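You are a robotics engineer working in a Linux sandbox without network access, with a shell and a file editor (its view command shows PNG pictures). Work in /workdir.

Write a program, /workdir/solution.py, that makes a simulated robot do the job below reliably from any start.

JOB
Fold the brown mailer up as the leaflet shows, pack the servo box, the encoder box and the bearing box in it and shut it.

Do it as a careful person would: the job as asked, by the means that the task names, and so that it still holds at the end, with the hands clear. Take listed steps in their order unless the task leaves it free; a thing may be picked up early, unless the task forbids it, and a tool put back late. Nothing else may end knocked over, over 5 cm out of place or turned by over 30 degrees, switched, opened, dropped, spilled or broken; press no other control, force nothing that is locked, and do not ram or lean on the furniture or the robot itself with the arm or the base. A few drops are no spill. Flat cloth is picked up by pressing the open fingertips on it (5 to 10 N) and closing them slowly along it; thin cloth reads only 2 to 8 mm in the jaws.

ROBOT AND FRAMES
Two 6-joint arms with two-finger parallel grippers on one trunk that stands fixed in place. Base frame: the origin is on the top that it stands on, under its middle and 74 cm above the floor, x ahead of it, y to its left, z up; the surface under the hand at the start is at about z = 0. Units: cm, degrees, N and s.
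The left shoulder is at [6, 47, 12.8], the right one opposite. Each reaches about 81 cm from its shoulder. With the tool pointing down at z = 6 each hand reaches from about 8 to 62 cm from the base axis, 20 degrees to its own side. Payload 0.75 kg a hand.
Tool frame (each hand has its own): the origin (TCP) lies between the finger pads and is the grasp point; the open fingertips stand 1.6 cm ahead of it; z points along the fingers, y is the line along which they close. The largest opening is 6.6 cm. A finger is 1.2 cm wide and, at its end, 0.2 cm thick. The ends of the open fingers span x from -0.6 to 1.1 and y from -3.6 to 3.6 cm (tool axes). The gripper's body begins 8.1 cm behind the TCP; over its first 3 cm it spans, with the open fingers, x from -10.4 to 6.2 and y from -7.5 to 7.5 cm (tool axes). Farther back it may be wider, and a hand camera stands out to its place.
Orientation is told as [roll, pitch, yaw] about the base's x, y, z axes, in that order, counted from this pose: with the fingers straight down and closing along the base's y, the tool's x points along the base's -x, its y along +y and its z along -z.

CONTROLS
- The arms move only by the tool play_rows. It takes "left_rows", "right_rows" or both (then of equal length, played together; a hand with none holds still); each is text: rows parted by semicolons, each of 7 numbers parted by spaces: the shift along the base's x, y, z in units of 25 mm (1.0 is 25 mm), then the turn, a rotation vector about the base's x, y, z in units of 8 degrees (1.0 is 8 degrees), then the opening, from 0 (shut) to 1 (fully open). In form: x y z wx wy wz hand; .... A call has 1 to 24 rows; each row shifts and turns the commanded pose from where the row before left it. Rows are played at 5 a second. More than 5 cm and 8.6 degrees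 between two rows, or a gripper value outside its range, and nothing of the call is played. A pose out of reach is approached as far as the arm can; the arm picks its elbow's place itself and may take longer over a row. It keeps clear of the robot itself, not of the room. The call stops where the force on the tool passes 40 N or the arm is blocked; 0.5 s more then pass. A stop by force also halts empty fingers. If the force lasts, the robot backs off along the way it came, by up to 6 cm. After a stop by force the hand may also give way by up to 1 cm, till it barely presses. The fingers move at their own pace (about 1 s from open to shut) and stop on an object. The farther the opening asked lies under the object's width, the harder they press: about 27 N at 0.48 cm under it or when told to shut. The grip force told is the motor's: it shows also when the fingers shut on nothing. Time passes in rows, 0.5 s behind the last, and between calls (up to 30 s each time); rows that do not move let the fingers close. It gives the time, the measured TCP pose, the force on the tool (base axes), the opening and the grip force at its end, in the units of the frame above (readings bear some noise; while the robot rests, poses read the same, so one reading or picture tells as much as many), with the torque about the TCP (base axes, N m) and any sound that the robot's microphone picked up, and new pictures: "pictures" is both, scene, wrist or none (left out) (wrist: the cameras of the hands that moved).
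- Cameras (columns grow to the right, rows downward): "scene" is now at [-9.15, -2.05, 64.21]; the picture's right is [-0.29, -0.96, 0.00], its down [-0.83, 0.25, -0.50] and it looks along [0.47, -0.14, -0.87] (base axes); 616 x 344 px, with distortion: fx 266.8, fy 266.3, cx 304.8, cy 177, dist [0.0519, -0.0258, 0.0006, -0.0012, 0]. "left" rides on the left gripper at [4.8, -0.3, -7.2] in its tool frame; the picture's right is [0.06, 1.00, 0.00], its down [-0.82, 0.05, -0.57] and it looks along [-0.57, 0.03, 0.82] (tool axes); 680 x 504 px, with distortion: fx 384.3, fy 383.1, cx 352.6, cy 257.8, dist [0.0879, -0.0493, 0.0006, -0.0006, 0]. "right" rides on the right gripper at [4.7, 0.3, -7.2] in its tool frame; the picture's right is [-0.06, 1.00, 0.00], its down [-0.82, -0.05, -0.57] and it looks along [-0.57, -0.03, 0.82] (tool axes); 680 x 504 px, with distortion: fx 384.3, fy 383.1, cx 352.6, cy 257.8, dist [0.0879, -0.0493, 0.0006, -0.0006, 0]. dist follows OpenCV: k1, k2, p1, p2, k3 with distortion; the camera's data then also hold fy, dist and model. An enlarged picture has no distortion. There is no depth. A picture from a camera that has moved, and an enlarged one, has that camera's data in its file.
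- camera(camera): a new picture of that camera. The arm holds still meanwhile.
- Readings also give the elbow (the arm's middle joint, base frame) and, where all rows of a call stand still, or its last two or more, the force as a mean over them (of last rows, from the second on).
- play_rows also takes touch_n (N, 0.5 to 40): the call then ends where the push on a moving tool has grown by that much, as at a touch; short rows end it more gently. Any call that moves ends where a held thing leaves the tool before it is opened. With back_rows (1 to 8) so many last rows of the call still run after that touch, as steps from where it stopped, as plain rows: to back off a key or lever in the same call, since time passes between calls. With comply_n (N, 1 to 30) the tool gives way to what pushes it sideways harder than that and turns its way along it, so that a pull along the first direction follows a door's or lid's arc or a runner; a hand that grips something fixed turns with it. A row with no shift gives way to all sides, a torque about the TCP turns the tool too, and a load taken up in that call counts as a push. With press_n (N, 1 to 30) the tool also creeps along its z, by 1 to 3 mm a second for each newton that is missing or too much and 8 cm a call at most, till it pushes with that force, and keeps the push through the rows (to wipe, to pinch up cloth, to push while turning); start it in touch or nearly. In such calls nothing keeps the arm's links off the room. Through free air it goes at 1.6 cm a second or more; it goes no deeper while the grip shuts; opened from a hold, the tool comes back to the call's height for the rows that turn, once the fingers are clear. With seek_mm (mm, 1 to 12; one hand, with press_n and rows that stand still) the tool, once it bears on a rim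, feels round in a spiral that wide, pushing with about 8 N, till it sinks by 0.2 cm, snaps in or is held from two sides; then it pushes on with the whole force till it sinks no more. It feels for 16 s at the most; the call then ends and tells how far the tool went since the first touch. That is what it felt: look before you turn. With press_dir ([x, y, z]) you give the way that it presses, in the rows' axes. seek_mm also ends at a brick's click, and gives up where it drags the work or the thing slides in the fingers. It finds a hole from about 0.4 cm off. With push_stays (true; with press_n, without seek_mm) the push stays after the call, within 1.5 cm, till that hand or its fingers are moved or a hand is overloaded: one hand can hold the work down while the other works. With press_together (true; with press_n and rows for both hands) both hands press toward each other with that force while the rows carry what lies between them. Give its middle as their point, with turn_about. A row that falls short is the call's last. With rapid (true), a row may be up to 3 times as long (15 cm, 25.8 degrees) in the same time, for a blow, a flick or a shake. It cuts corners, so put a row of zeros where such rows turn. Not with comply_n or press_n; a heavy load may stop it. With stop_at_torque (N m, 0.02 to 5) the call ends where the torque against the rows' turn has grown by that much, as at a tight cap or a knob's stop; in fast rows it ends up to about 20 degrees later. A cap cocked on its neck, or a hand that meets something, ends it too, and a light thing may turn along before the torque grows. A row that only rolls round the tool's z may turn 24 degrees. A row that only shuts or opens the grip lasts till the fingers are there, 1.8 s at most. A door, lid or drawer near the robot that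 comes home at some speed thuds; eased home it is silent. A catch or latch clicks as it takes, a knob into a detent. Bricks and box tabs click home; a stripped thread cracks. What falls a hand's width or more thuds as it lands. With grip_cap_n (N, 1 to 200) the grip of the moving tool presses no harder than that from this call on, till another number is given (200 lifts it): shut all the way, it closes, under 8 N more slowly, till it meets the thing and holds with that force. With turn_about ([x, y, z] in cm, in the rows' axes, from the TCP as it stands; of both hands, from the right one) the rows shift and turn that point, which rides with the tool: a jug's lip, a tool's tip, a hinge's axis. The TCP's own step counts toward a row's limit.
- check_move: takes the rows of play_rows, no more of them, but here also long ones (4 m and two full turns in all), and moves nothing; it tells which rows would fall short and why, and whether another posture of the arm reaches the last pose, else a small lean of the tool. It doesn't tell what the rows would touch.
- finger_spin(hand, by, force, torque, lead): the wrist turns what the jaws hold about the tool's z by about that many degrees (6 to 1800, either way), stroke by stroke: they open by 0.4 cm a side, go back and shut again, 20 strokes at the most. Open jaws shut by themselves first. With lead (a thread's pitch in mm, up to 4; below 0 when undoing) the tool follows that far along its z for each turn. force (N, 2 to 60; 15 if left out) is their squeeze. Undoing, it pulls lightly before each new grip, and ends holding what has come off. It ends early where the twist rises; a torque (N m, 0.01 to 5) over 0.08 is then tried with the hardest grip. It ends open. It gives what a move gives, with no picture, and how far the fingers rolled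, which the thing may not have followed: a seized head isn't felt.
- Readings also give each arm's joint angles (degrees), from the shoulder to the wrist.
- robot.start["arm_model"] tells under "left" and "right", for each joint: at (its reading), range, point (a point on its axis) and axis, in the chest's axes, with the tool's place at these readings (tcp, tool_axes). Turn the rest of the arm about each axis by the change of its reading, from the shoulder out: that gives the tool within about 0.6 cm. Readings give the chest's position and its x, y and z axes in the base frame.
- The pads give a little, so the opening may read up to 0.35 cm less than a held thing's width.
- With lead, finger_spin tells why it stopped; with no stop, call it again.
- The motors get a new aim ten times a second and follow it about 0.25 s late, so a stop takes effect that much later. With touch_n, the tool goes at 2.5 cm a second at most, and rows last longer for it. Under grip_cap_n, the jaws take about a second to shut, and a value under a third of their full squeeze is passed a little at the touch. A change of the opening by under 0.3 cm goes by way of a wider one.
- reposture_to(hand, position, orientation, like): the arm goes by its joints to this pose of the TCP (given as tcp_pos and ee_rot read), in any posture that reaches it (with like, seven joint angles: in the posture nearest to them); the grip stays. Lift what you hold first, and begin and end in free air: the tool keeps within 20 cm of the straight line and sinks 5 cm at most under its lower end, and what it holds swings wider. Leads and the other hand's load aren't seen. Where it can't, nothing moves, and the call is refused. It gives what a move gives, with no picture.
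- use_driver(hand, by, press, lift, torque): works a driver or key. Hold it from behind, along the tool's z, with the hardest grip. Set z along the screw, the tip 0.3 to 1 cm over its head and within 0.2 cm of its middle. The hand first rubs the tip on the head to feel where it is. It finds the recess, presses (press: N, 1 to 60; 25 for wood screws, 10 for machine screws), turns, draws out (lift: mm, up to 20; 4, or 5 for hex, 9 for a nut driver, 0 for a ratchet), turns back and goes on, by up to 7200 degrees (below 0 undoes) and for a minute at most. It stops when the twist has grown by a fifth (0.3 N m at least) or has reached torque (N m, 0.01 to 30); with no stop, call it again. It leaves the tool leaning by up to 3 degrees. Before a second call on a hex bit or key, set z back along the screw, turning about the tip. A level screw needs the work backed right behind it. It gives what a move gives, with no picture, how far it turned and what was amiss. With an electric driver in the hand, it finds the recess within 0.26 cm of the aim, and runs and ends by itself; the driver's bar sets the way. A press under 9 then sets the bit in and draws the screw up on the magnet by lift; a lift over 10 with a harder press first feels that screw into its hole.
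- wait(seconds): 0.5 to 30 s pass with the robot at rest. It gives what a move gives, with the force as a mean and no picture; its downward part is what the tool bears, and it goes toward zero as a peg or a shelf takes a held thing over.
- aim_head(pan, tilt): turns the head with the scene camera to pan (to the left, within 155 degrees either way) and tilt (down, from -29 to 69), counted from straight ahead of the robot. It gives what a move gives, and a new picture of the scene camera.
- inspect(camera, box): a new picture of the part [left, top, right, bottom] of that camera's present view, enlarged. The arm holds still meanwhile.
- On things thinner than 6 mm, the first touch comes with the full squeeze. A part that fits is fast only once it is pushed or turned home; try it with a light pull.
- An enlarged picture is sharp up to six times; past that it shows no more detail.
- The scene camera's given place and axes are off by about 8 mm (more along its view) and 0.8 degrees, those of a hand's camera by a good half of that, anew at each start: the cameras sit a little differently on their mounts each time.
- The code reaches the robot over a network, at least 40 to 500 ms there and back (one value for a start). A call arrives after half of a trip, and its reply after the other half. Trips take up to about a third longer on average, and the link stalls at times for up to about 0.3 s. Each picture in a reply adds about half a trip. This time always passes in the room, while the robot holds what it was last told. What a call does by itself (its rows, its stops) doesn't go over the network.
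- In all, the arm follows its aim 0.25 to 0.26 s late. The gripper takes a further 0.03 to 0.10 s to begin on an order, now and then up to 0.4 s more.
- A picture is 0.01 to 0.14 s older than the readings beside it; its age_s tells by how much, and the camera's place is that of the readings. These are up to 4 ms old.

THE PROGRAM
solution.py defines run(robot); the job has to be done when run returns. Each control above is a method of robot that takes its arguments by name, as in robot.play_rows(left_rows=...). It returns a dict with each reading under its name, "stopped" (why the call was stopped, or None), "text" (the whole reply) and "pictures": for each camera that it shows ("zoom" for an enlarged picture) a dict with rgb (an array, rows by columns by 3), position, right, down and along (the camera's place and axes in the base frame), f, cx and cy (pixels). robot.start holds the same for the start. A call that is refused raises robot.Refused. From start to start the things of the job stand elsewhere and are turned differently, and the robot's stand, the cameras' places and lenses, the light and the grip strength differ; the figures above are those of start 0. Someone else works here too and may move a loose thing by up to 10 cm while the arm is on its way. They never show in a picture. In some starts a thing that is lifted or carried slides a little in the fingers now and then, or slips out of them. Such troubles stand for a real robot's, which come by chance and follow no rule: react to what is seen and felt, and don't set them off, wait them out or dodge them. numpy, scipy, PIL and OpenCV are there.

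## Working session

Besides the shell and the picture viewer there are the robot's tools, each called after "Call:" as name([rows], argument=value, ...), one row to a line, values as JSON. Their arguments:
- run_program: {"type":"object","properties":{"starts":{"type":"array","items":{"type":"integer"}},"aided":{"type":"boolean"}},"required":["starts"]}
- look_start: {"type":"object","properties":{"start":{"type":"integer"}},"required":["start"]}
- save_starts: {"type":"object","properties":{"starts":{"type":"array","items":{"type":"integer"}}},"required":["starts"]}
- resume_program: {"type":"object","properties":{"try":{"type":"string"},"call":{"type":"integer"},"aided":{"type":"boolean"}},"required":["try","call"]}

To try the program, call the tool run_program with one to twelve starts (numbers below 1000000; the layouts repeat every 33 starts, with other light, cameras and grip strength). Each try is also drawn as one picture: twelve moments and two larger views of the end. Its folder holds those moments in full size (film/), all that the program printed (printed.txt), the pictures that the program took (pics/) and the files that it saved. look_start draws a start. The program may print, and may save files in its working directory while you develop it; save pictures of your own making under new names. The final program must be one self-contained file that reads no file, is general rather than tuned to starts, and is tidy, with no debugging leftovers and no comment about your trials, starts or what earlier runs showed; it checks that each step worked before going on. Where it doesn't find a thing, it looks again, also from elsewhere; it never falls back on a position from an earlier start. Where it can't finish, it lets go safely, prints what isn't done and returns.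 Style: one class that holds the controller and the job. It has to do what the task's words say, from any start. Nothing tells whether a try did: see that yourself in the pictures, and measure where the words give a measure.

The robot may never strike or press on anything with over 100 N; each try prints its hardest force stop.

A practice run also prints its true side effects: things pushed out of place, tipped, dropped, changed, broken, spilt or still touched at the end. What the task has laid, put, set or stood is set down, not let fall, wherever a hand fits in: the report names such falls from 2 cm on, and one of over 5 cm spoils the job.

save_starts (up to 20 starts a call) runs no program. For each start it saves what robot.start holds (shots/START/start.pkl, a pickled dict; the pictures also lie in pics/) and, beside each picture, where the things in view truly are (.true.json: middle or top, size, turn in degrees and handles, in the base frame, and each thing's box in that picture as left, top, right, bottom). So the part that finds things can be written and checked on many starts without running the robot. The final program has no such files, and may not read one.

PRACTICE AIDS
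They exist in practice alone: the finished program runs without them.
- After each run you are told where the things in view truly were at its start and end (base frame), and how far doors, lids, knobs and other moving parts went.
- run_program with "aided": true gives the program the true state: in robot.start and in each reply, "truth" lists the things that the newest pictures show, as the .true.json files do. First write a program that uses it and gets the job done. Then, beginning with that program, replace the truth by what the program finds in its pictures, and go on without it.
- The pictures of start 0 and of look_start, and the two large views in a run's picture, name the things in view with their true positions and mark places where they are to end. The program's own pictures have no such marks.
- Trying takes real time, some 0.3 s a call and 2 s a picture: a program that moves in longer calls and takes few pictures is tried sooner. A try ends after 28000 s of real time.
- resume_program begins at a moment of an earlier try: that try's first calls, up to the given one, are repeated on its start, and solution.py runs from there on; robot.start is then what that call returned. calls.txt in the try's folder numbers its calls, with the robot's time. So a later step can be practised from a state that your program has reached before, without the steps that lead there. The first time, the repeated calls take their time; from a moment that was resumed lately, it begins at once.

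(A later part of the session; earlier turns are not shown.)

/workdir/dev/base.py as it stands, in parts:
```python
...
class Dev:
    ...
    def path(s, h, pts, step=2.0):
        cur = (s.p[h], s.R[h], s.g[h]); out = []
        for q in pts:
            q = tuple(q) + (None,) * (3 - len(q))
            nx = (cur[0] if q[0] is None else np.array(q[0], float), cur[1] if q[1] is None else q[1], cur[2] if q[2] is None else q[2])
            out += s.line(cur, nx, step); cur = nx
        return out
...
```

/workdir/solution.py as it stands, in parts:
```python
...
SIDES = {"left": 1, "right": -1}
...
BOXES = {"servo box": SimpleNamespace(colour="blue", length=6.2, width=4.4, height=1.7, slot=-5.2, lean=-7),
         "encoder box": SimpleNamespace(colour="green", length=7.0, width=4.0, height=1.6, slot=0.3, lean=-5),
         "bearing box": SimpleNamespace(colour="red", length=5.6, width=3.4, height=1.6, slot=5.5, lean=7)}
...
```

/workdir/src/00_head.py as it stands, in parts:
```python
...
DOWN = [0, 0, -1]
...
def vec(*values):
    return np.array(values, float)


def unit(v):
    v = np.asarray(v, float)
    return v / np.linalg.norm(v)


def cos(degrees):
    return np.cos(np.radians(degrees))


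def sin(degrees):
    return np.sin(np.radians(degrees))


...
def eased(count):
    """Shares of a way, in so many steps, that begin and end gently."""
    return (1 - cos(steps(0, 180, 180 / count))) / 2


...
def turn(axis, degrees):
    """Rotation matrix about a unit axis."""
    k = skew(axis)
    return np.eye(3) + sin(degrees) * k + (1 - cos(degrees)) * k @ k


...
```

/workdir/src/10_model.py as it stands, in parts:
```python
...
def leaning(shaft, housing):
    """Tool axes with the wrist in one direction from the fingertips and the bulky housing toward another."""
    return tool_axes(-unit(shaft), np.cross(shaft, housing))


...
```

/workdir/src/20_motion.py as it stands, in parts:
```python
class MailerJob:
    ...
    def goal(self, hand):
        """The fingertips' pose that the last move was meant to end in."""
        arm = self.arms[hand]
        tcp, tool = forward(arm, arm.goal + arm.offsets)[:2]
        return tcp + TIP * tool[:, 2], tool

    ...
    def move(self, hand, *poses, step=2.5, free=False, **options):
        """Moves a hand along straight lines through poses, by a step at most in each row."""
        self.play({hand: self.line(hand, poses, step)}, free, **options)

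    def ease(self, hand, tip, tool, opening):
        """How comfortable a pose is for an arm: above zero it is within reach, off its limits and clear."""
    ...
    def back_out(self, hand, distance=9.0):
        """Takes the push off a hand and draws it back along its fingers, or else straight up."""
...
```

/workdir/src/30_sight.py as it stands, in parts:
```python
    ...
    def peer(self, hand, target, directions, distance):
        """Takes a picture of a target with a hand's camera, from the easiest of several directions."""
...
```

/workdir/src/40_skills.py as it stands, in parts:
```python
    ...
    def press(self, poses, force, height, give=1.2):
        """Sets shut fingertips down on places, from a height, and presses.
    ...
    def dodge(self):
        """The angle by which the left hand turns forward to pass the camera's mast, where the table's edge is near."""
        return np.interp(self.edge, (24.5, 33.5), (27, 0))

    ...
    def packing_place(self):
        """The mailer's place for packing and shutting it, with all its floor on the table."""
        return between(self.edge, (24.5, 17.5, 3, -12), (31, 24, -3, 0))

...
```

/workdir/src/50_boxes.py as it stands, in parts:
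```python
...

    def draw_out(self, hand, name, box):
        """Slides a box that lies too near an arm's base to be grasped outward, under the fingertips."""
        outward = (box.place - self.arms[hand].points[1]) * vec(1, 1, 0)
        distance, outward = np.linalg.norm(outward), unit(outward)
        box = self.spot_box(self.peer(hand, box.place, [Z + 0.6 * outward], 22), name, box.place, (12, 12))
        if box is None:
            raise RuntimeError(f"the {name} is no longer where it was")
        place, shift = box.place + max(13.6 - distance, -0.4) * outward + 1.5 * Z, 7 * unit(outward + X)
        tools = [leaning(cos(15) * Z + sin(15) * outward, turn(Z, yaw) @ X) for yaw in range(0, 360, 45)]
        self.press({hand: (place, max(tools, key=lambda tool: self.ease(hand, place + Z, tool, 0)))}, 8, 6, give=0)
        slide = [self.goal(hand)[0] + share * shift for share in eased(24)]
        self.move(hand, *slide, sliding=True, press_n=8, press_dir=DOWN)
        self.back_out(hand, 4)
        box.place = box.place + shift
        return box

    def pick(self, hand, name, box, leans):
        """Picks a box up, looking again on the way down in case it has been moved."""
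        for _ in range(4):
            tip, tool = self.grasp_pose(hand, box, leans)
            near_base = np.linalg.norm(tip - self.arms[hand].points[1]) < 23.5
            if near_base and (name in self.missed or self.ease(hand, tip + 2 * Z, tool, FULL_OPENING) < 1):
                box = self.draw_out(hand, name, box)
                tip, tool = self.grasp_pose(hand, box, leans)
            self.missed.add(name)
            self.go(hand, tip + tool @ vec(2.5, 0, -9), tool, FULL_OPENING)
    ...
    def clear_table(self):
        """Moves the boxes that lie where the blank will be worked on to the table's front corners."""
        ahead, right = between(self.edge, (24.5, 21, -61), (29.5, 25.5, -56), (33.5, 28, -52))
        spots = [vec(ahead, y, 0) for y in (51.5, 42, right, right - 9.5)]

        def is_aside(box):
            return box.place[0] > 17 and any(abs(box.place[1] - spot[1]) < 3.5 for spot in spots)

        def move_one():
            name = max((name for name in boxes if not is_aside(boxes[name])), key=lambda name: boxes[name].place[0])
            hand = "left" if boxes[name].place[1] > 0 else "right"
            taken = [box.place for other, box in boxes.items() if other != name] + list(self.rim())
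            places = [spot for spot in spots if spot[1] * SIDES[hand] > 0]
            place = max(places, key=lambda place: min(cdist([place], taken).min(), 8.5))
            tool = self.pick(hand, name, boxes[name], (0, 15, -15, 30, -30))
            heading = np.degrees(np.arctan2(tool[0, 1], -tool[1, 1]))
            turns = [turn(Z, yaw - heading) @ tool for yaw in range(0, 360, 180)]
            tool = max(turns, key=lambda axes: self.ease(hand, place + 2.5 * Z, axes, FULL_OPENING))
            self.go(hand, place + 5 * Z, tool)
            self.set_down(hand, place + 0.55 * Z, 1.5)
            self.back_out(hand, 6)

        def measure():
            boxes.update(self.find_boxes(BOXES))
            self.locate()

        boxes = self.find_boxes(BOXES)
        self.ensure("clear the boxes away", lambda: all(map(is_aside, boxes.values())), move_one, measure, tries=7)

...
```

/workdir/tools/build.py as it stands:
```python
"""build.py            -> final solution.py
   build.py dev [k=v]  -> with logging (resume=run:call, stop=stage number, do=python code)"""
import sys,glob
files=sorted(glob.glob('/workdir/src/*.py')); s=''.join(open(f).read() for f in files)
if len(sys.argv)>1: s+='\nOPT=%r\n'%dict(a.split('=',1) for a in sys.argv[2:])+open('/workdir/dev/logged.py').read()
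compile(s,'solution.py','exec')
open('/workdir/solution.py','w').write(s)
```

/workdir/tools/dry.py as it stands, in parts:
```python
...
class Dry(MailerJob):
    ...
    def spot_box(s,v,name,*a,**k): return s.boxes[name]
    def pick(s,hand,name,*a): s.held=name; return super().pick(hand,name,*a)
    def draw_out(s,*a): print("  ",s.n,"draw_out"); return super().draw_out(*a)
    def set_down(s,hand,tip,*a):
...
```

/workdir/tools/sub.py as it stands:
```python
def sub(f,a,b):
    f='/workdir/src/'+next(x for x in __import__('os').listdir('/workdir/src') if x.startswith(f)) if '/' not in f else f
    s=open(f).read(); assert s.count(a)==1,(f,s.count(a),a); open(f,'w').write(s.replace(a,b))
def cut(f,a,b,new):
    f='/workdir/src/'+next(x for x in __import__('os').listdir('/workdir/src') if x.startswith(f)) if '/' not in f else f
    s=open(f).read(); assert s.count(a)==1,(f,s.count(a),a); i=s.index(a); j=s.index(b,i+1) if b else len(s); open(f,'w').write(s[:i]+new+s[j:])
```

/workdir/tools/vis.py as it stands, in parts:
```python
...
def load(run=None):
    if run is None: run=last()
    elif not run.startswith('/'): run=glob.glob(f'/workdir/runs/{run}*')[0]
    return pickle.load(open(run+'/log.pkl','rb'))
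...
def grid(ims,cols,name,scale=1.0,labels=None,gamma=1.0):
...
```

```bash
cd /workdir && cat runs/076_start28/printed.txt; head -c 600 runs/076_start28/calls.txt; echo; sed -n 70,175p runs/076_start28/calls.txt | cut -c1-200; ls runs/076_start28/pics | grep png | sed -n 22,50p | tr '\n' ' '
```

```text
Trying to pack the servo box: the servo box is no longer where it was.
Trying to pack the servo box: the servo box is no longer where it was.
The mailer is folded, packed and shut.
1 1.5 s aim_head
2 6.7 s play_rows
3 9.1 s play_rows
4 9.3 s inspect
5 19.5 s play_rows
6 19.8 s camera
7 26.3 s play_rows
8 30.6 s play_rows
9 30.8 s camera
10 36.5 s play_rows
11 36.8 s camera
12 39.1 s play_rows
13 39.3 s camera
14 44.9 s play_rows
15 45.1 s camera
16 51.0 s play_rows
17 51.2 s camera
18 57.3 s play_rows
19 59.0 s play_rows
20 59.2 s camera
21 65.5 s play_rows
22 66.4 s play_rows
23 66.6 s camera
24 72.0 s play_rows
25 72.2 s camera
26 78.4 s play_rows
27 84.3 s play_rows
28 84.5 s camera
29 90.9 s play_rows
30 96.4 s play_rows
31 99.5 s play_rows
32 99.7 s camera
33 106.5 
70 178.2 s inspect
71 181.2 s play_rows
72 182.2 s play_rows
73 182.4 s camera
74 184.2 s play_rows
75 184.4 s camera
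76 185.9 s play_rows
77 187.4 s play_rows
78 188.8 s play_rows
79 190.4 s play_rows
80 193.0 s play_rows
81 194.3 s play_rows
82 195.6 s play_rows
83 197.0 s play_rows
84 198.6 s play_rows
85 200.4 s play_rows
86 200.6 s camera
87 202.1 s inspect
88 203.2 s inspect
89 207.4 s play_rows
90 208.5 s play_rows
91 209.7 s play_rows
92 212.7 s play_rows
93 213.8 s play_rows
94 214.9 s play_rows
95 218.0 s play_rows
96 218.2 s inspect
97 224.1 s play_rows
98 228.0 s play_rows
99 228.2 s inspect
100 231.4 s play_rows
101 231.6 s inspect
102 233.7 s play_rows
103 235.1 s play_rows
104 236.4 s play_rows
105 238.4 s play_rows
106 239.7 s play_rows
107 241.0 s play_rows
108 241.2 s inspect
109 244.7 s play_rows
110 247.0 s reposture_to
111 251.7 s play_rows
112 253.2 s play_rows
113 254.5 s play_rows
114 256.7 s play_rows
115 258.2 s play_rows
116 260.4 s play_rows
117 262.7 s play_rows
118 264.6 s play_rows
119 265.7 s play_rows
120 267.2 s play_rows
121 268.1 s play_rows
122 269.3 s play_rows
123 270.8 s play_rows
124 272.1 s play_rows
125 273.6 s play_rows
126 273.8 s inspect
127 276.4 s play_rows
128 281.9 s play_rows
129 286.2 s play_rows
130 306.9 s wait
131 311.9 s play_rows
132 314.5 s play_rows
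133 316.4 s play_rows
134 317.8 s play_rows
135 318.9 s play_rows
136 319.1 s inspect
137 323.5 s play_rows
138 325.8 s reposture_to
139 329.1 s play_rows
140 330.2 s play_rows
141 331.4 s play_rows
142 334.3 s play_rows
143 335.4 s play_rows
144 336.5 s play_rows
145 339.8 s play_rows
146 339.9 s inspect
147 344.9 s play_rows
148 345.1 s inspect
149 348.1 s play_rows
150 348.3 s inspect
151 350.5 s play_rows
152 351.8 s play_rows
153 353.1 s play_rows
154 355.0 s play_rows
155 356.5 s play_rows
156 357.8 s play_rows
157 358.0 s inspect
158 362.4 s play_rows
159 363.5 s play_rows
160 364.6 s play_rows
161 366.1 s play_rows
162 367.4 s play_rows
163 368.9 s play_rows
164 369.1 s inspect
165 372.7 s play_rows
166 375.0 s reposture_to
167 379.4 s play_rows
168 380.5 s play_rows
169 382.8 s play_rows
170 388.5 s play_rows
171 388.6 s inspect
172 389.8 s play_rows
173 390.7 s play_rows
174 391.6 s play_rows
175 392.5 s play_rows
064_right.png 066_right.png 069_zoom.png 070_scene.png 071_zoom.png 074_left.png 077_left.png 089_scene.png 090_zoom.png 091_zoom.png 094_left.png 096_left.png 109_scene.png 110_zoom.png 111_zoom.png 120_zoom.png 124_zoom.png 126_zoom.png 134_zoom.png 154_zoom.png 166_zoom.png 177_zoom.png 180_zoom.png 182_zoom.png 189_zoom.png 197_zoom.png 205_zoom.png 225_zoom.png 239_zoom.png 
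```

```bash
cd /workdir && ls runs/076_start28/pics | grep png | tr '\n' ' '; cat tools/vis.py | head -30
```

```text
000_left.png 000_right.png 000_scene.png 001_scene.png 005_zoom.png 008_left.png 012_left.png 015_left.png 017_left.png 020_left.png 023_left.png 027_left.png 031_left.png 034_left.png 039_right.png 045_right.png 049_right.png 052_right.png 056_right.png 059_right.png 061_right.png 064_right.png 066_right.png 069_zoom.png 070_scene.png 071_zoom.png 074_left.png 077_left.png 089_scene.png 090_zoom.png 091_zoom.png 094_left.png 096_left.png 109_scene.png 110_zoom.png 111_zoom.png 120_zoom.png 124_zoom.png 126_zoom.png 134_zoom.png 154_zoom.png 166_zoom.png 177_zoom.png 180_zoom.png 182_zoom.png 189_zoom.png 197_zoom.png 205_zoom.png 225_zoom.png 239_zoom.png 245_zoom.png 268_right.png 269_zoom.png 278_zoom.png 283_zoom.png 291_zoom.png 293_left.png 294_zoom.png 311_left.png 312_zoom.png 330_left.png 331_zoom.png 341_zoom.png 346_zoom.png 353_zoom.png 355_right.png 356_zoom.png 371_right.png 372_zoom.png 388_right.png 389_zoom.png 405_zoom.png 411_right.png 412_zoom.png 419_zoom.png 440_right.png 441_zoom.png 447_zoom.png 453_zoom.png 460_zoom.png 482_left.png 483_zoom.png 489_zoom.png 494_zoom.png 501_zoom.png 511_left.png 512_zoom.png 521_zoom.png 527_zoom.png 534_zoom.png 545_zoom.png 555_right.png 556_zoom.png 566_zoom.png 572_zoom.png 573_scene.png 576_right.png 578_right.png 580_zoom.png 582_left.png 584_scene.png 586_right.png 599_right.png 601_right.png 614_right.png 616_zoom.png 618_left.png 620_scene.png 622_right.png 635_right.png 637_right.png 650_right.png 652_right.png 658_zoom.png 665_right.png 668_zoom.png 669_scene.png 670_zoom.png 673_left.png 675_left.png 681_zoom.png 687_left.png 690_zoom.png 691_scene.png 694_left.png 696_left.png 702_zoom.png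 708_left.png 711_zoom.png 717_zoom.png 736_right.png 737_zoom.png import pickle, numpy as np, cv2, glob, sys, json
sys.path.insert(0,'/workdir/dev')
from base import *
def last(k=-1): return sorted(glob.glob('/workdir/runs/*'))[k]
def load(run=None):
    if run is None: run=last()
    elif not run.startswith('/'): run=glob.glob(f'/workdir/runs/{run}*')[0]
    return pickle.load(open(run+'/log.pkl','rb'))
def project(c,P):
    P=np.asarray(P,float); d=P-np.array(c['position']); z=d@np.array(c['along']); x=d@np.array(c['right'])/z; y=d@np.array(c['down'])/z
    if c.get('dist') is not None:
        k1,k2,p1,p2,k3=c['dist']; r2=x*x+y*y; s=1+k1*r2+k2*r2*r2+k3*r2**3
        x,y=x*s+2*p1*x*y+p2*(r2+2*x*x), y*s+p1*(r2+2*y*y)+2*p2*x*y
    return np.stack([c['cx']+c['f']*x,c['cy']+c.get('fy',c['f'])*y],-1)
def grid(ims,cols,name,scale=1.0,labels=None,gamma=1.0):
    h=max(i.shape[0] for i in ims);w=max(i.shape[1] for i in ims)
    rows=(len(ims)+cols-1)//cols
    G=np.zeros((rows*h,cols*w,3),np.uint8)
    for k,i in enumerate(ims):
        i=np.ascontiguousarray((255*(i/255.)**gamma).astype(np.uint8))
        if labels: cv2.putText(i,str(labels[k]),(4,int(14/scale)),0,0.5/scale,(255,255,0),max(1,int(round(1/scale))))
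        G[k//cols*h:k//cols*h+i.shape[0],k%cols*w:k%cols*w+i.shape[1]]=i
    if scale!=1: G=cv2.resize(G,None,fx=scale,fy=scale,interpolation=cv2.INTER_AREA)
    cv2.imwrite('/workdir/view/'+name+'.png',G[:,:,::-1])
```

```bash
cd /workdir && python3 - <<'E'
import sys; sys.path.insert(0,'tools')
from vis import *
N='110_zoom 573_scene 576_right 578_right 584_scene 586_right 599_right 601_right 614_right 622_right 635_right 637_right'.split()
ims=[cv2.resize(cv2.imread(f'runs/076_start28/pics/{n}.png')[...,::-1],(480,340)) for n in N]
grid(ims,3,'s',labels=N)
for n in N:
    j=json.load(open(f'runs/076_start28/pics/{n}.json')); print(n,j.get('position'))
E
```

```text
110_zoom [-10.04, 0.0, 63.24]
573_scene [-10.04, 0.0, 63.24]
576_right [22.42, -51.43, 19.15]
578_right [23.22, -51.01, 13.17]
584_scene [-10.04, 0.0, 63.24]
586_right [27.19, -44.39, 18.36]
599_right [21.11, -46.06, 19.27]
601_right [29.67, -42.47, 18.32]
614_right [21.44, -45.83, 19.23]
622_right [27.44, -44.35, 18.35]
635_right [21.37, -46.15, 19.24]
637_right [29.74, -42.74, 18.5]
```

View /workdir/view/s.png

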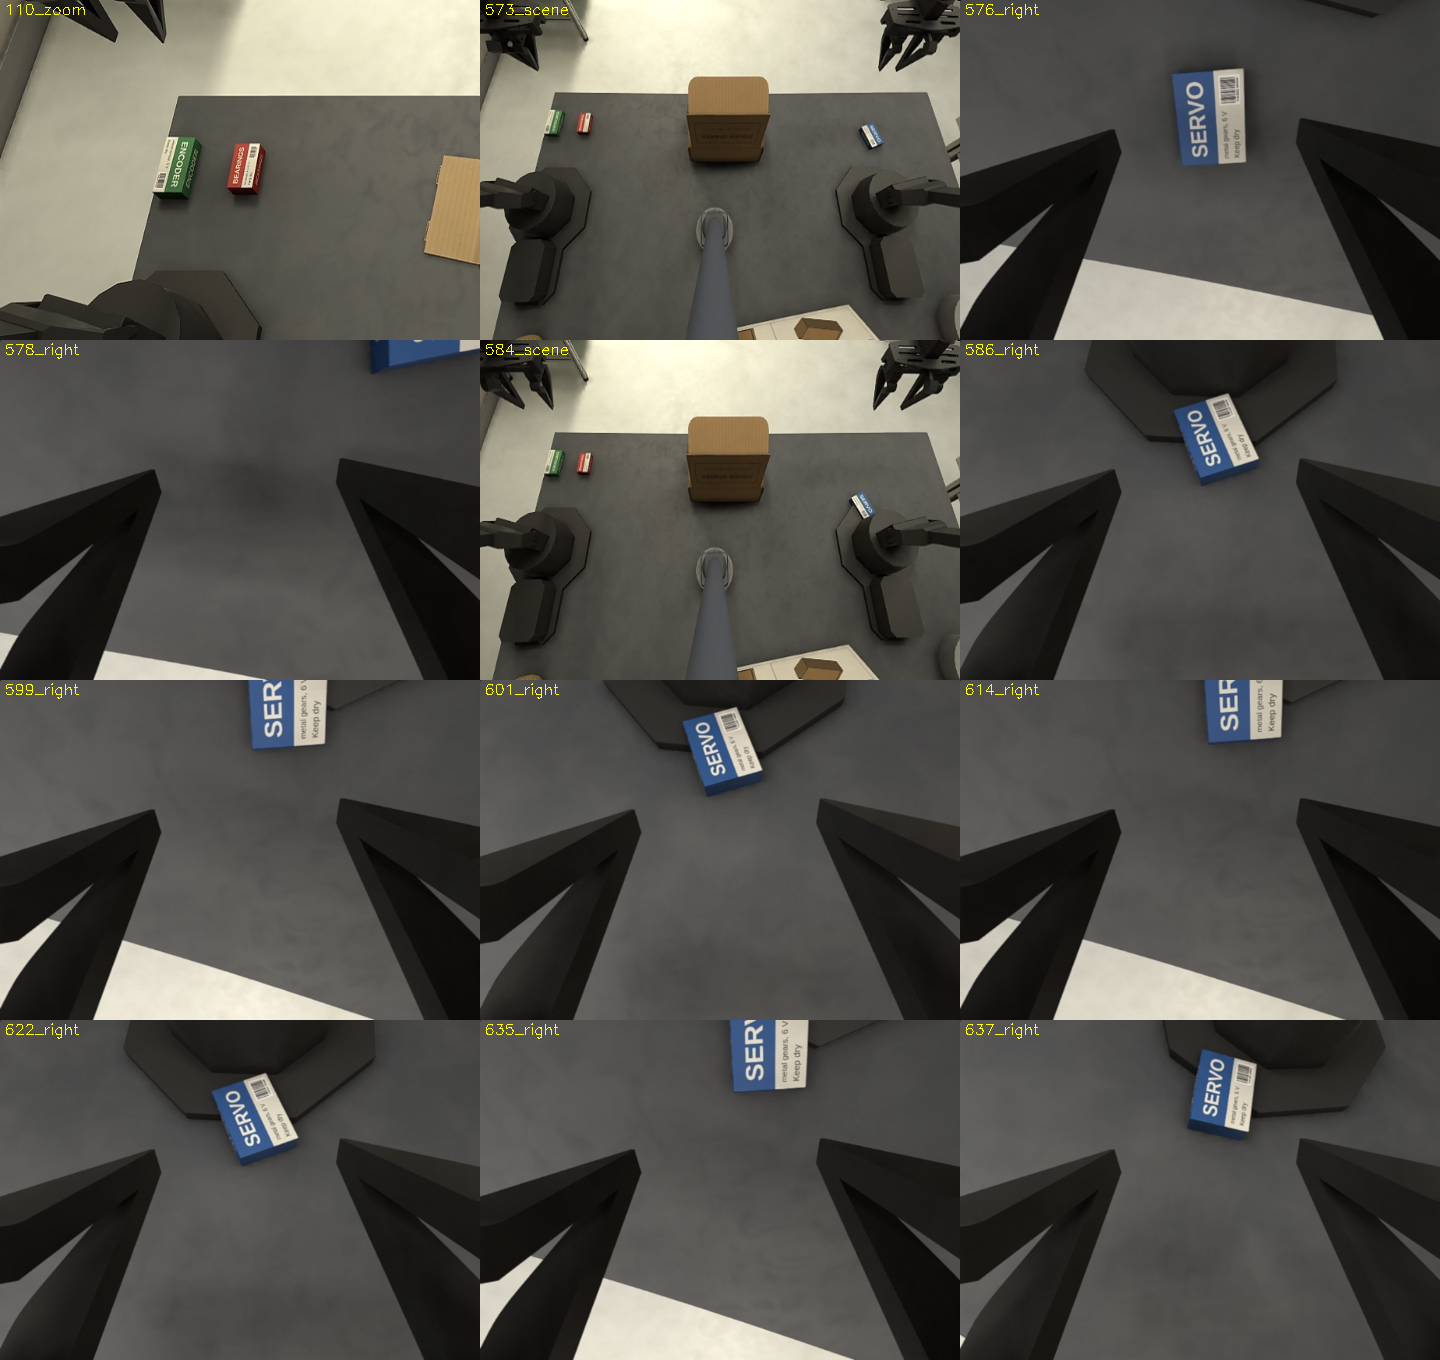

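```bash
cd /workdir && cat > /tmp/e3.py <<'E'
exec(open('/workdir/tools/sub.py').read())
sub('50','(51.5, 42, right, right - 9.5)','(50, 41, right, right - 9)')
sub('50','abs(box.place[1] - spot[1]) < 3.5','abs(box.place[1] - spot[1]) < 3')
cut('50','    def draw_out','    def pick','''    def draw_out(self, hand, name, box):
        """Slides a box that lies too near an arm's base to be grasped outward, under the fingertips.

        They cannot come close to the base either, so they may have to press on the box's farthest corner.
        """
        base = self.arms[hand].points[1] * vec(1, 1, 0)
        outward = unit(box.place - base)
        box = self.spot_box(self.peer(hand, box.place, [Z + 0.6 * outward], 22), name, box.place, (12, 12))
        if box is None:
            raise RuntimeError(f"the {name} is no longer where it was")
        axes, half = turn(Z, box.yaw), vec(BOXES[name].length, BOXES[name].width, 0) / 2 - vec(0.3, 0.3, 0)
        corner = box.place + axes @ (np.sign(outward @ axes) * half)
        places = np.linspace(box.place - 0.4 * outward, corner, 20)
        place = next((place for place in places if np.linalg.norm(place - base) > 13.6), corner) + 1.5 * Z
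        shift = 7 * unit(outward + X)
        shift -= max(box.place[0] + shift[0] + 4 - self.edge, 0) * vec(1, SIDES[hand], 0)
        tools = [leaning(cos(15) * Z + sin(15) * outward, turn(Z, yaw) @ X) for yaw in range(0, 360, 45)]
        self.press({hand: (place, max(tools, key=lambda tool: self.ease(hand, place + Z, tool, 0)))}, 8, 6, give=0)
        slide = [self.goal(hand)[0] + share * shift for share in eased(24)]
        self.move(hand, *slide, sliding=True, press_n=8, press_dir=DOWN)
        self.back_out(hand, 4)
        box.place = box.place + shift
        return box

''')
E
python3 /tmp/e3.py; python3 tools/dry.py 20 0 4 7 & python3 tools/dry.py 15 18 26 29; wait; cat dev/logged.py
```

```text
   15 draw_out
   15 left ['stow', 'w'] reach 57 [63. 40. 56. 17. 87. 61.]
The mailer is folded, packed and shut.
15 calls 455 pics 91 sum 961289.956 12s
   20 left ['fold_back_wall', 'w'] folded 163 [ 60.   7. 163. -21. -71. -18.]
   20 left ['fold_ear', 'fold'] jump [ 64.   0. 149. 128.  26. -59.]
   20 right ['fold_ear', 'fold'] jump [ 64.   0. 149. 128.  26. -59.]
The mailer is folded, packed and shut.
20 calls 439 pics 88 sum 947061.504 14s
   0 left ['stow', 'w'] reach 57 [63. 40. 56. 17. 87. 61.]
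The mailer is folded, packed and shut.
0 calls 444 pics 90 sum 921237.452 12s
   18 draw_out
   18 left ['fold_back_wall', 'w'] folded 162 [ 61.   7. 162. -19. -71. -18.]
The mailer is folded, packed and shut.
18 calls 445 pics 89 sum 927730.673 14s
   4 draw_out
The mailer is folded, packed and shut.
4 calls 447 pics 89 sum 941645.748 12s
   26 draw_out
The mailer is folded, packed and shut.
26 calls 443 pics 87 sum 935933.238 12s
The mailer is folded, packed and shut.
7 calls 425 pics 84 sum 929250.393 13s
   29 draw_out
The mailer is folded, packed and shut.
29 calls 456 pics 91 sum 957372.902 13s
import pickle, copy, glob, time, traceback, inspect as _ins
np.set_printoptions(precision=1, suppress=True, linewidth=200)
def true_state(truth, state):
    state = dict(state)
    for t in truth:
        if t['name'] == 'brown mailer': state.update(x=t['centre'][0], y=t['centre'][1], yaw=(t['yaw'] + 90) % 360 - 180, tilt=t['tilt'])
        elif 'now' in t:
            n = t['name'][13:].replace('lid wing', 'wing').replace('wall top', 'top').replace(' wall', '').replace('tuck flap', 'tuck')
            state[n.replace('left', 'R').replace('right', 'left').replace('R', 'right')] = t['now']
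    return state
def short(n): return n.replace('left ', 'L').replace('right ', 'R').replace(' ear', 'E')
class Logged(MailerJob):
    def __init__(self, robot):
        self.log, self.n, self.true, self.t0, self.stage, self.snaps, self.things = [], 0, {}, time.time(), 0, {}, {}
        self.out = open('trace.txt', 'w', buffering=1)
        if 'resume' in OPT:
            run, call = OPT['resume'].split(':')
            self.__dict__.update(pickle.load(open(sorted(glob.glob(f'/workdir/runs/{run}*'))[0] + '/snaps.pkl', 'rb'))[int(call)]); self.robot = robot; self.reply = robot.start; self.__dict__.setdefault('missed', set())
        else: super().__init__(robot)
        self.start = {k: v for k, v in robot.start.items() if k != 'pictures'}
    def say(self, *a): print('#%d' % self.n, *a, file=self.out)
    def snap(self):
        keep = {k: v for k, v in self.__dict__.items() if k not in ('robot', 'log', 'out', 'snaps', 't0', 'reply', 'cameras', 'overview', 'start')}
        lite = lambda v: SimpleNamespace(**{k: x for k, x in vars(v).items() if k not in ('maps', 'rgb')})
        self.snaps[self.n] = dict(copy.deepcopy(keep), cameras={h: lite(v) for h, v in self.cameras.items()}, overview=self.overview and lite(self.overview))
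    def call(self, name, **args):
        who = [f.function for f in _ins.stack(0)[1:9] if f.function not in ('call', 'play', 'move', '<lambda>', 'act', 'ensure', 'wrapped')][:2]
        robot, got, error = self.robot, [], None
        self.robot = SimpleNamespace(Refused=robot.Refused, **{name: lambda **a: (got.append(getattr(robot, name)(**a)), got[0])[1]})
        try: super().call(name, **args)
        except RuntimeError as e: error = e
        finally: self.robot = robot
        if not got: self.say('REFUSED', who, error); raise error
        r = got[0]
        self.n += 1; self.true = true_state(r.get('truth', []), self.true)
        for t in r.get('truth', []):
            if t['name'].endswith('box'): self.things[t['name']] = t
        pics = {k: dict(p, rgb=cv2.imencode('.jpg', p['rgb'][..., ::-1], [cv2.IMWRITE_JPEG_QUALITY, 97, cv2.IMWRITE_JPEG_SAMPLING_FACTOR, cv2.IMWRITE_JPEG_SAMPLING_FACTOR_444])[1]) for k, p in (r.get('pictures') or {}).items()}
        self.log.append(dict(r, n=self.n, call=name, args=args, who=who, pictures=pics, state=dict(self.state), true=dict(self.true), arms={h: (a.q, a.goal, a.opening, a.offsets.copy()) for h, a in self.arms.items()}))
        if r.get('stopped'): self.say('STOP', who, r['stopped'][8:85])
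        if r.get('heard'): self.say('HEARD', r['heard'])
        for k in r:
            if 'reach' in k or 'short' in k: self.say('SHORT', who, k[:5], str(r[k])[:70])
        if error: raise error
        return r
    def best_state(self, *a):
        r = super().best_state(*a); self.sup = r[1]; return r
    def locate(self, angles=None, *a, **k):
        try: super().locate(angles, *a, **k)
        finally:
            T = self.true; f = lambda n, p=0: '%s=%.*f' % (short(n), p, self.state[n]) + ('(%+.*f)' % (p, self.state[n] - T[n]) if n in T and abs(self.state[n] - T[n]) > (.25 if p else 1.5) else '')
            off = [f'{short(n)}!{T[n]:.0f}' for n in PANELS if n in T and n not in (angles or {}) and abs(T[n] - self.state[n]) > 9]
            self.say('  ', _ins.stack(0)[1].function[:9], f('x', 1), f('y', 1), f('yaw'), *[f(n) for n in angles or {}], *off, 'sup %.2f' % self.sup if self.sup < .85 else '', 'TILT %s' % T['tilt'] if T.get('tilt') else '')
            self.snap()
    def ensure(self, what, done, act, measure, **k):
        if 'tries' in OPT and k.get('tries', 3) < 7: k['tries'] = int(OPT['tries'])
        def wrapped():
            self.snap(); self.say(what, 't=%d real=%d' % (self.reply.get('time_s', 0), time.time() - self.t0))
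            try: act()
            except RuntimeError as e: self.say('TROUBLE', str(e)[:100], [f.name for f in traceback.extract_tb(e.__traceback__)][1:6]); raise
        super().ensure(what, done, wrapped, measure, **k)
    def calibrate(self):
        super().calibrate(); ok = True; T = self.true
        self.say('calibrated', ok, 'edge %.1f' % self.edge, vec(*(self.state[k] - T.get(k, 0) for k in ('x', 'y', 'yaw'))), *[a.offsets for a in self.arms.values()], 'real=%d' % (time.time() - self.t0)); return ok
    def spot_box(self, view, name, *a, **k):
        b = super().spot_box(view, name, *a, **k); t = self.things.get(name)
        if b and t and (np.linalg.norm(b.place[:2] - t['centre'][:2]) > (1.5 if view.camera == 'scene' else .9) or abs((b.yaw - t['yaw'] + 180) % 360 - 180) > 5 or b.likeness < .62): self.say('  ', name, view.camera, 'err', b.place[:2] - t['centre'][:2], (b.yaw - t['yaw'] + 180) % 360 - 180, 'like %.2f' % b.likeness)
        return b
for k, name in enumerate(('prepare', 'clear_table', 'raise_walls', 'fold_ears', 'raise_sides', 'fold_lid_flaps', 'pack', 'shut')):
    def stage(self, k=k, name=name):
        if k < self.stage or k > int(OPT.get('stop', 99)): return
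        self.stage = k; self.snap(); self.say('==', k, name); getattr(MailerJob, name)(self)
    setattr(Logged, name, stage)
def run(robot):
    d = Logged(robot)
    try:
        if 'do' in OPT: exec(open(OPT['do']).read(), dict(globals(), d=d))
        else: d.run()
    except BaseException: d.say('CRASH', traceback.format_exc()[-900:]); raise
    finally:
        d.say('END', ' '.join('%s=%.0f' % (short(n), v) for n, v in d.true.items()), 'real=%d cpu=%d mem=%d' % (time.time() - d.t0, time.process_time(), __import__('resource').getrusage(0).ru_maxrss / 1024))
        pickle.dump(d.snaps, open('snaps.pkl', 'wb')); pickle.dump(d.log, open('log.pkl', 'wb'))
```

```bash
cd /workdir
python3 tools/build.py dev tries=2
```

```text
(no output)
```

Call:
run_program(starts=[20], aided=true)

```text
start 20: the program ran to its end; ended at 439 s after 222 calls; force stops 2, the hardest at 40 N; side effects: none; picture: runs/078_start20/film.png
truly, at the start (base frame, cm): brown mailer middle [13.4, -4.2, 0.2], turned 90.0 degrees; servo box middle [21.2, -37.5, 0.9], turned -13.0 degrees; brown mailer inside top [13.0, -4.2, 0.3], turned 90.0 degrees; encoder box middle [18.4, 28.8, 0.8], turned 170.0 degrees; bearing box middle [8.6, 30.3, 0.8], turned 128.0 degrees; brown mailer right front ear middle [23.6, 9.2, 0.2], turned to -0.0 degrees (shut 90.0, open 0.0); brown mailer front wall middle [23.6, -4.3, 0.2], turned to 0.0 degrees (shut 90.0, open 0.0); brown mailer left front ear middle [23.5, -17.8, 0.2], turned to -0.0 degrees (shut 90.0, open 0.0); brown mailer left outer wall middle [13.3, -18.7, 0.2], turned to 0.0 degrees (shut 90.0, open 0.0); brown mailer right inner wall middle [13.5, 18.2, 0.2], turned to 0.0 degrees (shut 90.0, open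 0.0); brown mailer right wall top middle [13.4, 14.2, 0.2], turned to 0.0 degrees (shut 90.0, open 0.0); brown mailer left wall top middle [13.3, -22.7, 0.2], turned to 0.0 degrees (shut 90.0, open 0.0); brown mailer right outer wall middle [13.4, 10.3, 0.2], turned to -0.0 degrees (shut 90.0, open 0.0); brown mailer left inner wall middle [13.3, -26.7, 0.2], turned to 0.0 degrees (shut 90.0, open 0.0); brown mailer back wall middle [3.0, -4.2, 0.2], turned to -0.0 degrees (shut 90.0, open 0.0); brown mailer left back ear middle [3.1, -17.7, 0.2], turned to 0.0 degrees (shut 90.0, open 0.0)
truly, at the end (base frame, cm): brown mailer middle [24.3, -13.6, 0.2], turned 81.0 degrees; servo box middle [25.3, -56.3, 0.9], turned 180.0 degrees; brown mailer inside top [24.0, -13.5, 0.3], turned 81.0 degrees; encoder box middle [24.3, 50.4, 0.8], turned 179.0 degrees; bearing box middle [24.6, 41.5, 0.8], turned 180.0 degrees; brown mailer left inner wall middle [20.7, -35.7, 0.2], turned to -0.0 degrees (shut 90.0, open 0.0); brown mailer left wall top middle [21.3, -31.8, 0.2], turned to 1.1 degrees (shut 90.0, open 0.0); brown mailer left front ear middle [32.2, -28.6, 0.1], turned to 0.1 degrees (shut 90.0, open 0.0); brown mailer left outer wall middle [22.0, -27.9, 0.2], turned to -0.0 degrees (shut 90.0, open 0.0); brown mailer left back ear middle [12.9, -25.4, 2.4], turned to -0.8 degrees (shut 90.0, open 0.0); brown mailer left lid wing middle [4.7, -22.8, 8.3], turned to -20.3 degrees (shut 90.0, open 0.0); brown mailer front wall middle [34.5, -15.3, 0.1], turned to -0.8 degrees (shut 90.0, open 0.0); brown mailer back wall middle [15.1, -12.1, 2.6], turned to 41.2 degrees (shut 90.0, open 0.0); brown mailer lid middle [7.4, -10.8, 9.0], turned to -2.3 degrees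 (shut 90.0, open 0.0); brown mailer right inner wall middle [28.0, 8.5, 0.2], turned to 0.1 degrees (shut 90.0, open 0.0); brown mailer tuck flap middle [-0.1, -9.6, 15.2], turned to -0.0 degrees (shut 90.0, open 0.0)
truly, parts that move: brown mailer right front ear turns from 90 (shut) to 0 (open) degrees: -0 at the start, -0 to -0 on the way, -0 at the end; brown mailer front wall turns from 90 (shut) to 0 (open) degrees: 0 at the start, -2.1 to 0.1 on the way, -0.8 at the end; brown mailer left front ear turns from 90 (shut) to 0 (open) degrees: -0 at the start, -0 to 0.1 on the way, 0.1 at the end; brown mailer left outer wall turns from 90 (shut) to 0 (open) degrees: 0 at the start, -0.1 to 2.4 on the way, -0 at the end; brown mailer right inner wall turns from 90 (shut) to 0 (open) degrees: 0 at the start, 0 to 0.1 on the way, 0.1 at the end; brown mailer right wall top turns from 90 (shut) to 0 (open) degrees: 0 at the start, -0.1 to 1.1 on the way, 0.9 at the end; brown mailer left wall top turns from 90 (shut) to 0 (open) degrees: 0 at the start, 0 to 1.2 on the way, 1.1 at the end; brown mailer right outer wall turns from 90 (shut) to 0 (open) degrees: -0 at the start, -0 to -0 on the way, 0 at the end
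Trying to fold the back wall up: stopped in row 2 (left hand): the force on the tool passed its limit at 40 N (the readings are from after the stop); the commanded pose is now the measured one.
Drawing the left hand back: the left hand falls short of its way.
Trying to fold the back wall up: stopped in row 2 (left hand): the force on the tool passed its limit at 40 N (the readings are from after the stop); the commanded pose is now the measured one.
Drawing the left hand back: the left hand falls short of its way.
Stopped, could not fold the back wall up. Not done: raising the front and back wall, folding the ears, locking the side walls, folding the lid's flaps, packing the boxes, shutting the lid.
```

```bash
cd /workdir; ls runs | tail -3; cat runs/078_start20/trace.txt; cat tools/cl.py tools/show.py
```

```text
076_start28
076_start29
078_start20
#0 == 0 prepare
#53 calibrated True edge 29.0 [ 0.1 -0.3 -0.7] [-0.1 -0.1 -0.5  2.5 -1.2  3.6] [ 0.   0.1  0.2 -1.6  0.4  3.3] real=123
#53 == 1 clear_table
#54 clear the boxes away t=128 real=126
#73    measure x=13.5 y=-4.5(-0.3) yaw=-1  
#73 clear the boxes away t=159 real=170
#91    measure x=13.5 y=-4.5(-0.3) yaw=-1  
#91 clear the boxes away t=181 real=215
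#109    measure x=13.5 y=-4.5(-0.3) yaw=-1  
#109 == 2 raise_walls
#109 lift the back wall t=202 real=255
#109 slide the blank t=202 real=255
#117    has_moved x=13.5 y=-4.5(-0.3) yaw=-1  
#121    act x=23.4 y=-19.3(-0.3) yaw=-2  
#123    act x=24.7 y=-22.0(-0.3) yaw=-5  
#130    attempt x=24.8 y=-22.5(-0.3) yaw=-5  
#148    has_moved x=24.8 y=-23.1(-0.3) yaw=-4  
#158    measure_b x=26.4 y=-23.9(-0.3) yaw=-7 back=49 LbackE=6(-4) RbackE=1(+2) sup 0.84 
#158 fold the back wall up t=317 real=465
#158 slide the blank t=317 real=465
#168    has_moved x=26.4 y=-23.9(-0.4) yaw=-7 sup 0.80 
#171    act x=24.8 y=-16.0(-0.3) yaw=-8 sup 0.83 
#173    act x=24.4 y=-14.3(-0.4) yaw=-9 sup 0.83 
#180    attempt x=24.4 y=-13.9(-0.3) yaw=-9 Rwing!-20 sup 0.82 
#187    has_moved x=24.5 y=-13.9(-0.3) yaw=-9 Rwing!-20 sup 0.84 
#191 STOP ['fold_back_wall', 'attempt'] in row 2 (left hand): the force on the tool passed its limit at 40 N (the rea
#191 TROUBLE stopped in row 2 (left hand): the force on the tool passed its limit at 40 N (the readings are from  ['<lambda>', 'fold_back_wall', 'move', 'play', 'call']
#192 SHORT ['back_out', 'let_go'] left  row 4 (row 4: the arm would meet the robot's body; short by 0.5 cm and
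#201    measure_b x=24.3 y=-13.9(-0.3) yaw=-10 back=40 LbackE=-53(-62) RbackE=1(+2) Rwing!-20  
#201 fold the back wall up t=397 real=550
#208    has_moved x=24.4 y=-13.9(-0.3) yaw=-10 LbackE!10 Rwing!-20 sup 0.83 
#212 STOP ['fold_back_wall', 'attempt'] in row 2 (left hand): the force on the tool passed its limit at 40 N (the rea
#212 TROUBLE stopped in row 2 (left hand): the force on the tool passed its limit at 40 N (the readings are from  ['<lambda>', 'fold_back_wall', 'move', 'play', 'call']
#213 SHORT ['back_out', 'let_go'] left  row 4 (row 4: the arm would meet the robot's body; short by 0.5 cm and
#222    measure_b x=24.4 y=-13.9(-0.3) yaw=-10 back=40 LbackE=-49(-59) RbackE=1 Rwing!-20 sup 0.85 
#222 END x=24 y=-14 yaw=-9 tilt=0 LfrontE=-0 front=-1 RfrontE=0 Router=-0 Linner=0 Ltop=1 Rtop=1 Louter=0 Rinner=-0 back=41 RbackE=-1 LbackE=10 Lwing=0 lid=-2 Rwing=-20 tuck=-0 real=584 cpu=31 mem=266
"""cl.py RUN a b : logged calls with tips in the (true) mailer frame, miss from goal, force"""
exec(open('/workdir/tools/lib.py').read())
np.set_printoptions(precision=1,floatmode='fixed')
R=Run(sys.argv[1]); J=R.job(int(sys.argv[2])); last={}
f=lambda v,p=1:' '.join('%.*f'%(p,x) for x in v)
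for e in R.log:
    if int(sys.argv[2])<=e['n']<=int(sys.argv[3]):
        T={**e['state'],**e['true']}; out=[]
        for h,(q,g,op,off) in e['arms'].items():
            if h+'_rows' in e['args'] or e['call']=='wait' and h+'_force' in e:
                a=J.arms[h]; a.q,a.goal=q,g; tip=J.pose(h)[0]; Rm=turn(Z,T['yaw'])
                out.append('%s[%s] miss[%s] F[%s] op%.1f'%(h[0],f((tip-vec(T['x'],T['y'],0))@Rm),f((tip-J.goal(h)[0])@Rm),f(np.array(e[h+'_force'])@Rm,0),op))
        ch=['%s=%.*f'%(k.replace('left ','L').replace('right ','R').replace(' ear','E'),k in'xy',v) for k,v in e['true'].items() if last and abs(v-last.get(k,v))>(.25 if k in 'xy' else 1.5)]
        for k,v in e['true'].items():
            if k not in last or abs(v-last[k])>(.25 if k in 'xy' else 1.5): last[k]=v
        print(e['n'],'/'.join(w[:9] for w in e['who']),e['call'] if e['call']!='play_rows' else e['args'].get('press_n',''),*out,*ch,'STOP' if e.get('stopped') else '',e.get('heard') or '')
"""show.py RUN call [call...] [w=600] : pictures of logged calls, side by side, with the estimated (blue) model -> view/s.png"""
exec(open('/workdir/tools/lib.py').read())
args=[a for a in sys.argv[1:] if '=' not in a]; opt=dict(a.split('=') for a in sys.argv[1:] if '=' in a)
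R=Run(args[0]); ims=[]
for n in map(int,args[1:]):
    e=R.at(n)
    if not e['pictures']: e=next(x for x in R.log if x['n']>=n and x['pictures'])
    J=R.job(e['n']); view,rgb=R.view(J,e)
    st=R.next_state(e['n']) if opt.get('m','est')=='est' else {**e['state'],**e['true']}
    im=rgb if opt.get('m')=='0' else draw(J,view,rgb,st); w=int(opt.get('w',600)); im=cv2.resize(im,(w,int(w*im.shape[0]/im.shape[1])),interpolation=cv2.INTER_AREA)
    cv2.putText(im,str(e['n']),(4,16),0,.55,(255,255,0),2); ims.append(im)
c=int(opt.get('c',2)); h=max(i.shape[0] for i in ims); ims=[np.pad(i,((0,h-i.shape[0]),(0,0),(0,0))) for i in ims]; ims+=[0*ims[0]]*(-len(ims)%min(c,len(ims)))
cv2.imwrite('/workdir/view/s.png',np.vstack([np.hstack(ims[i:i+c]) for i in range(0,len(ims),c)])[...,::-1])
```

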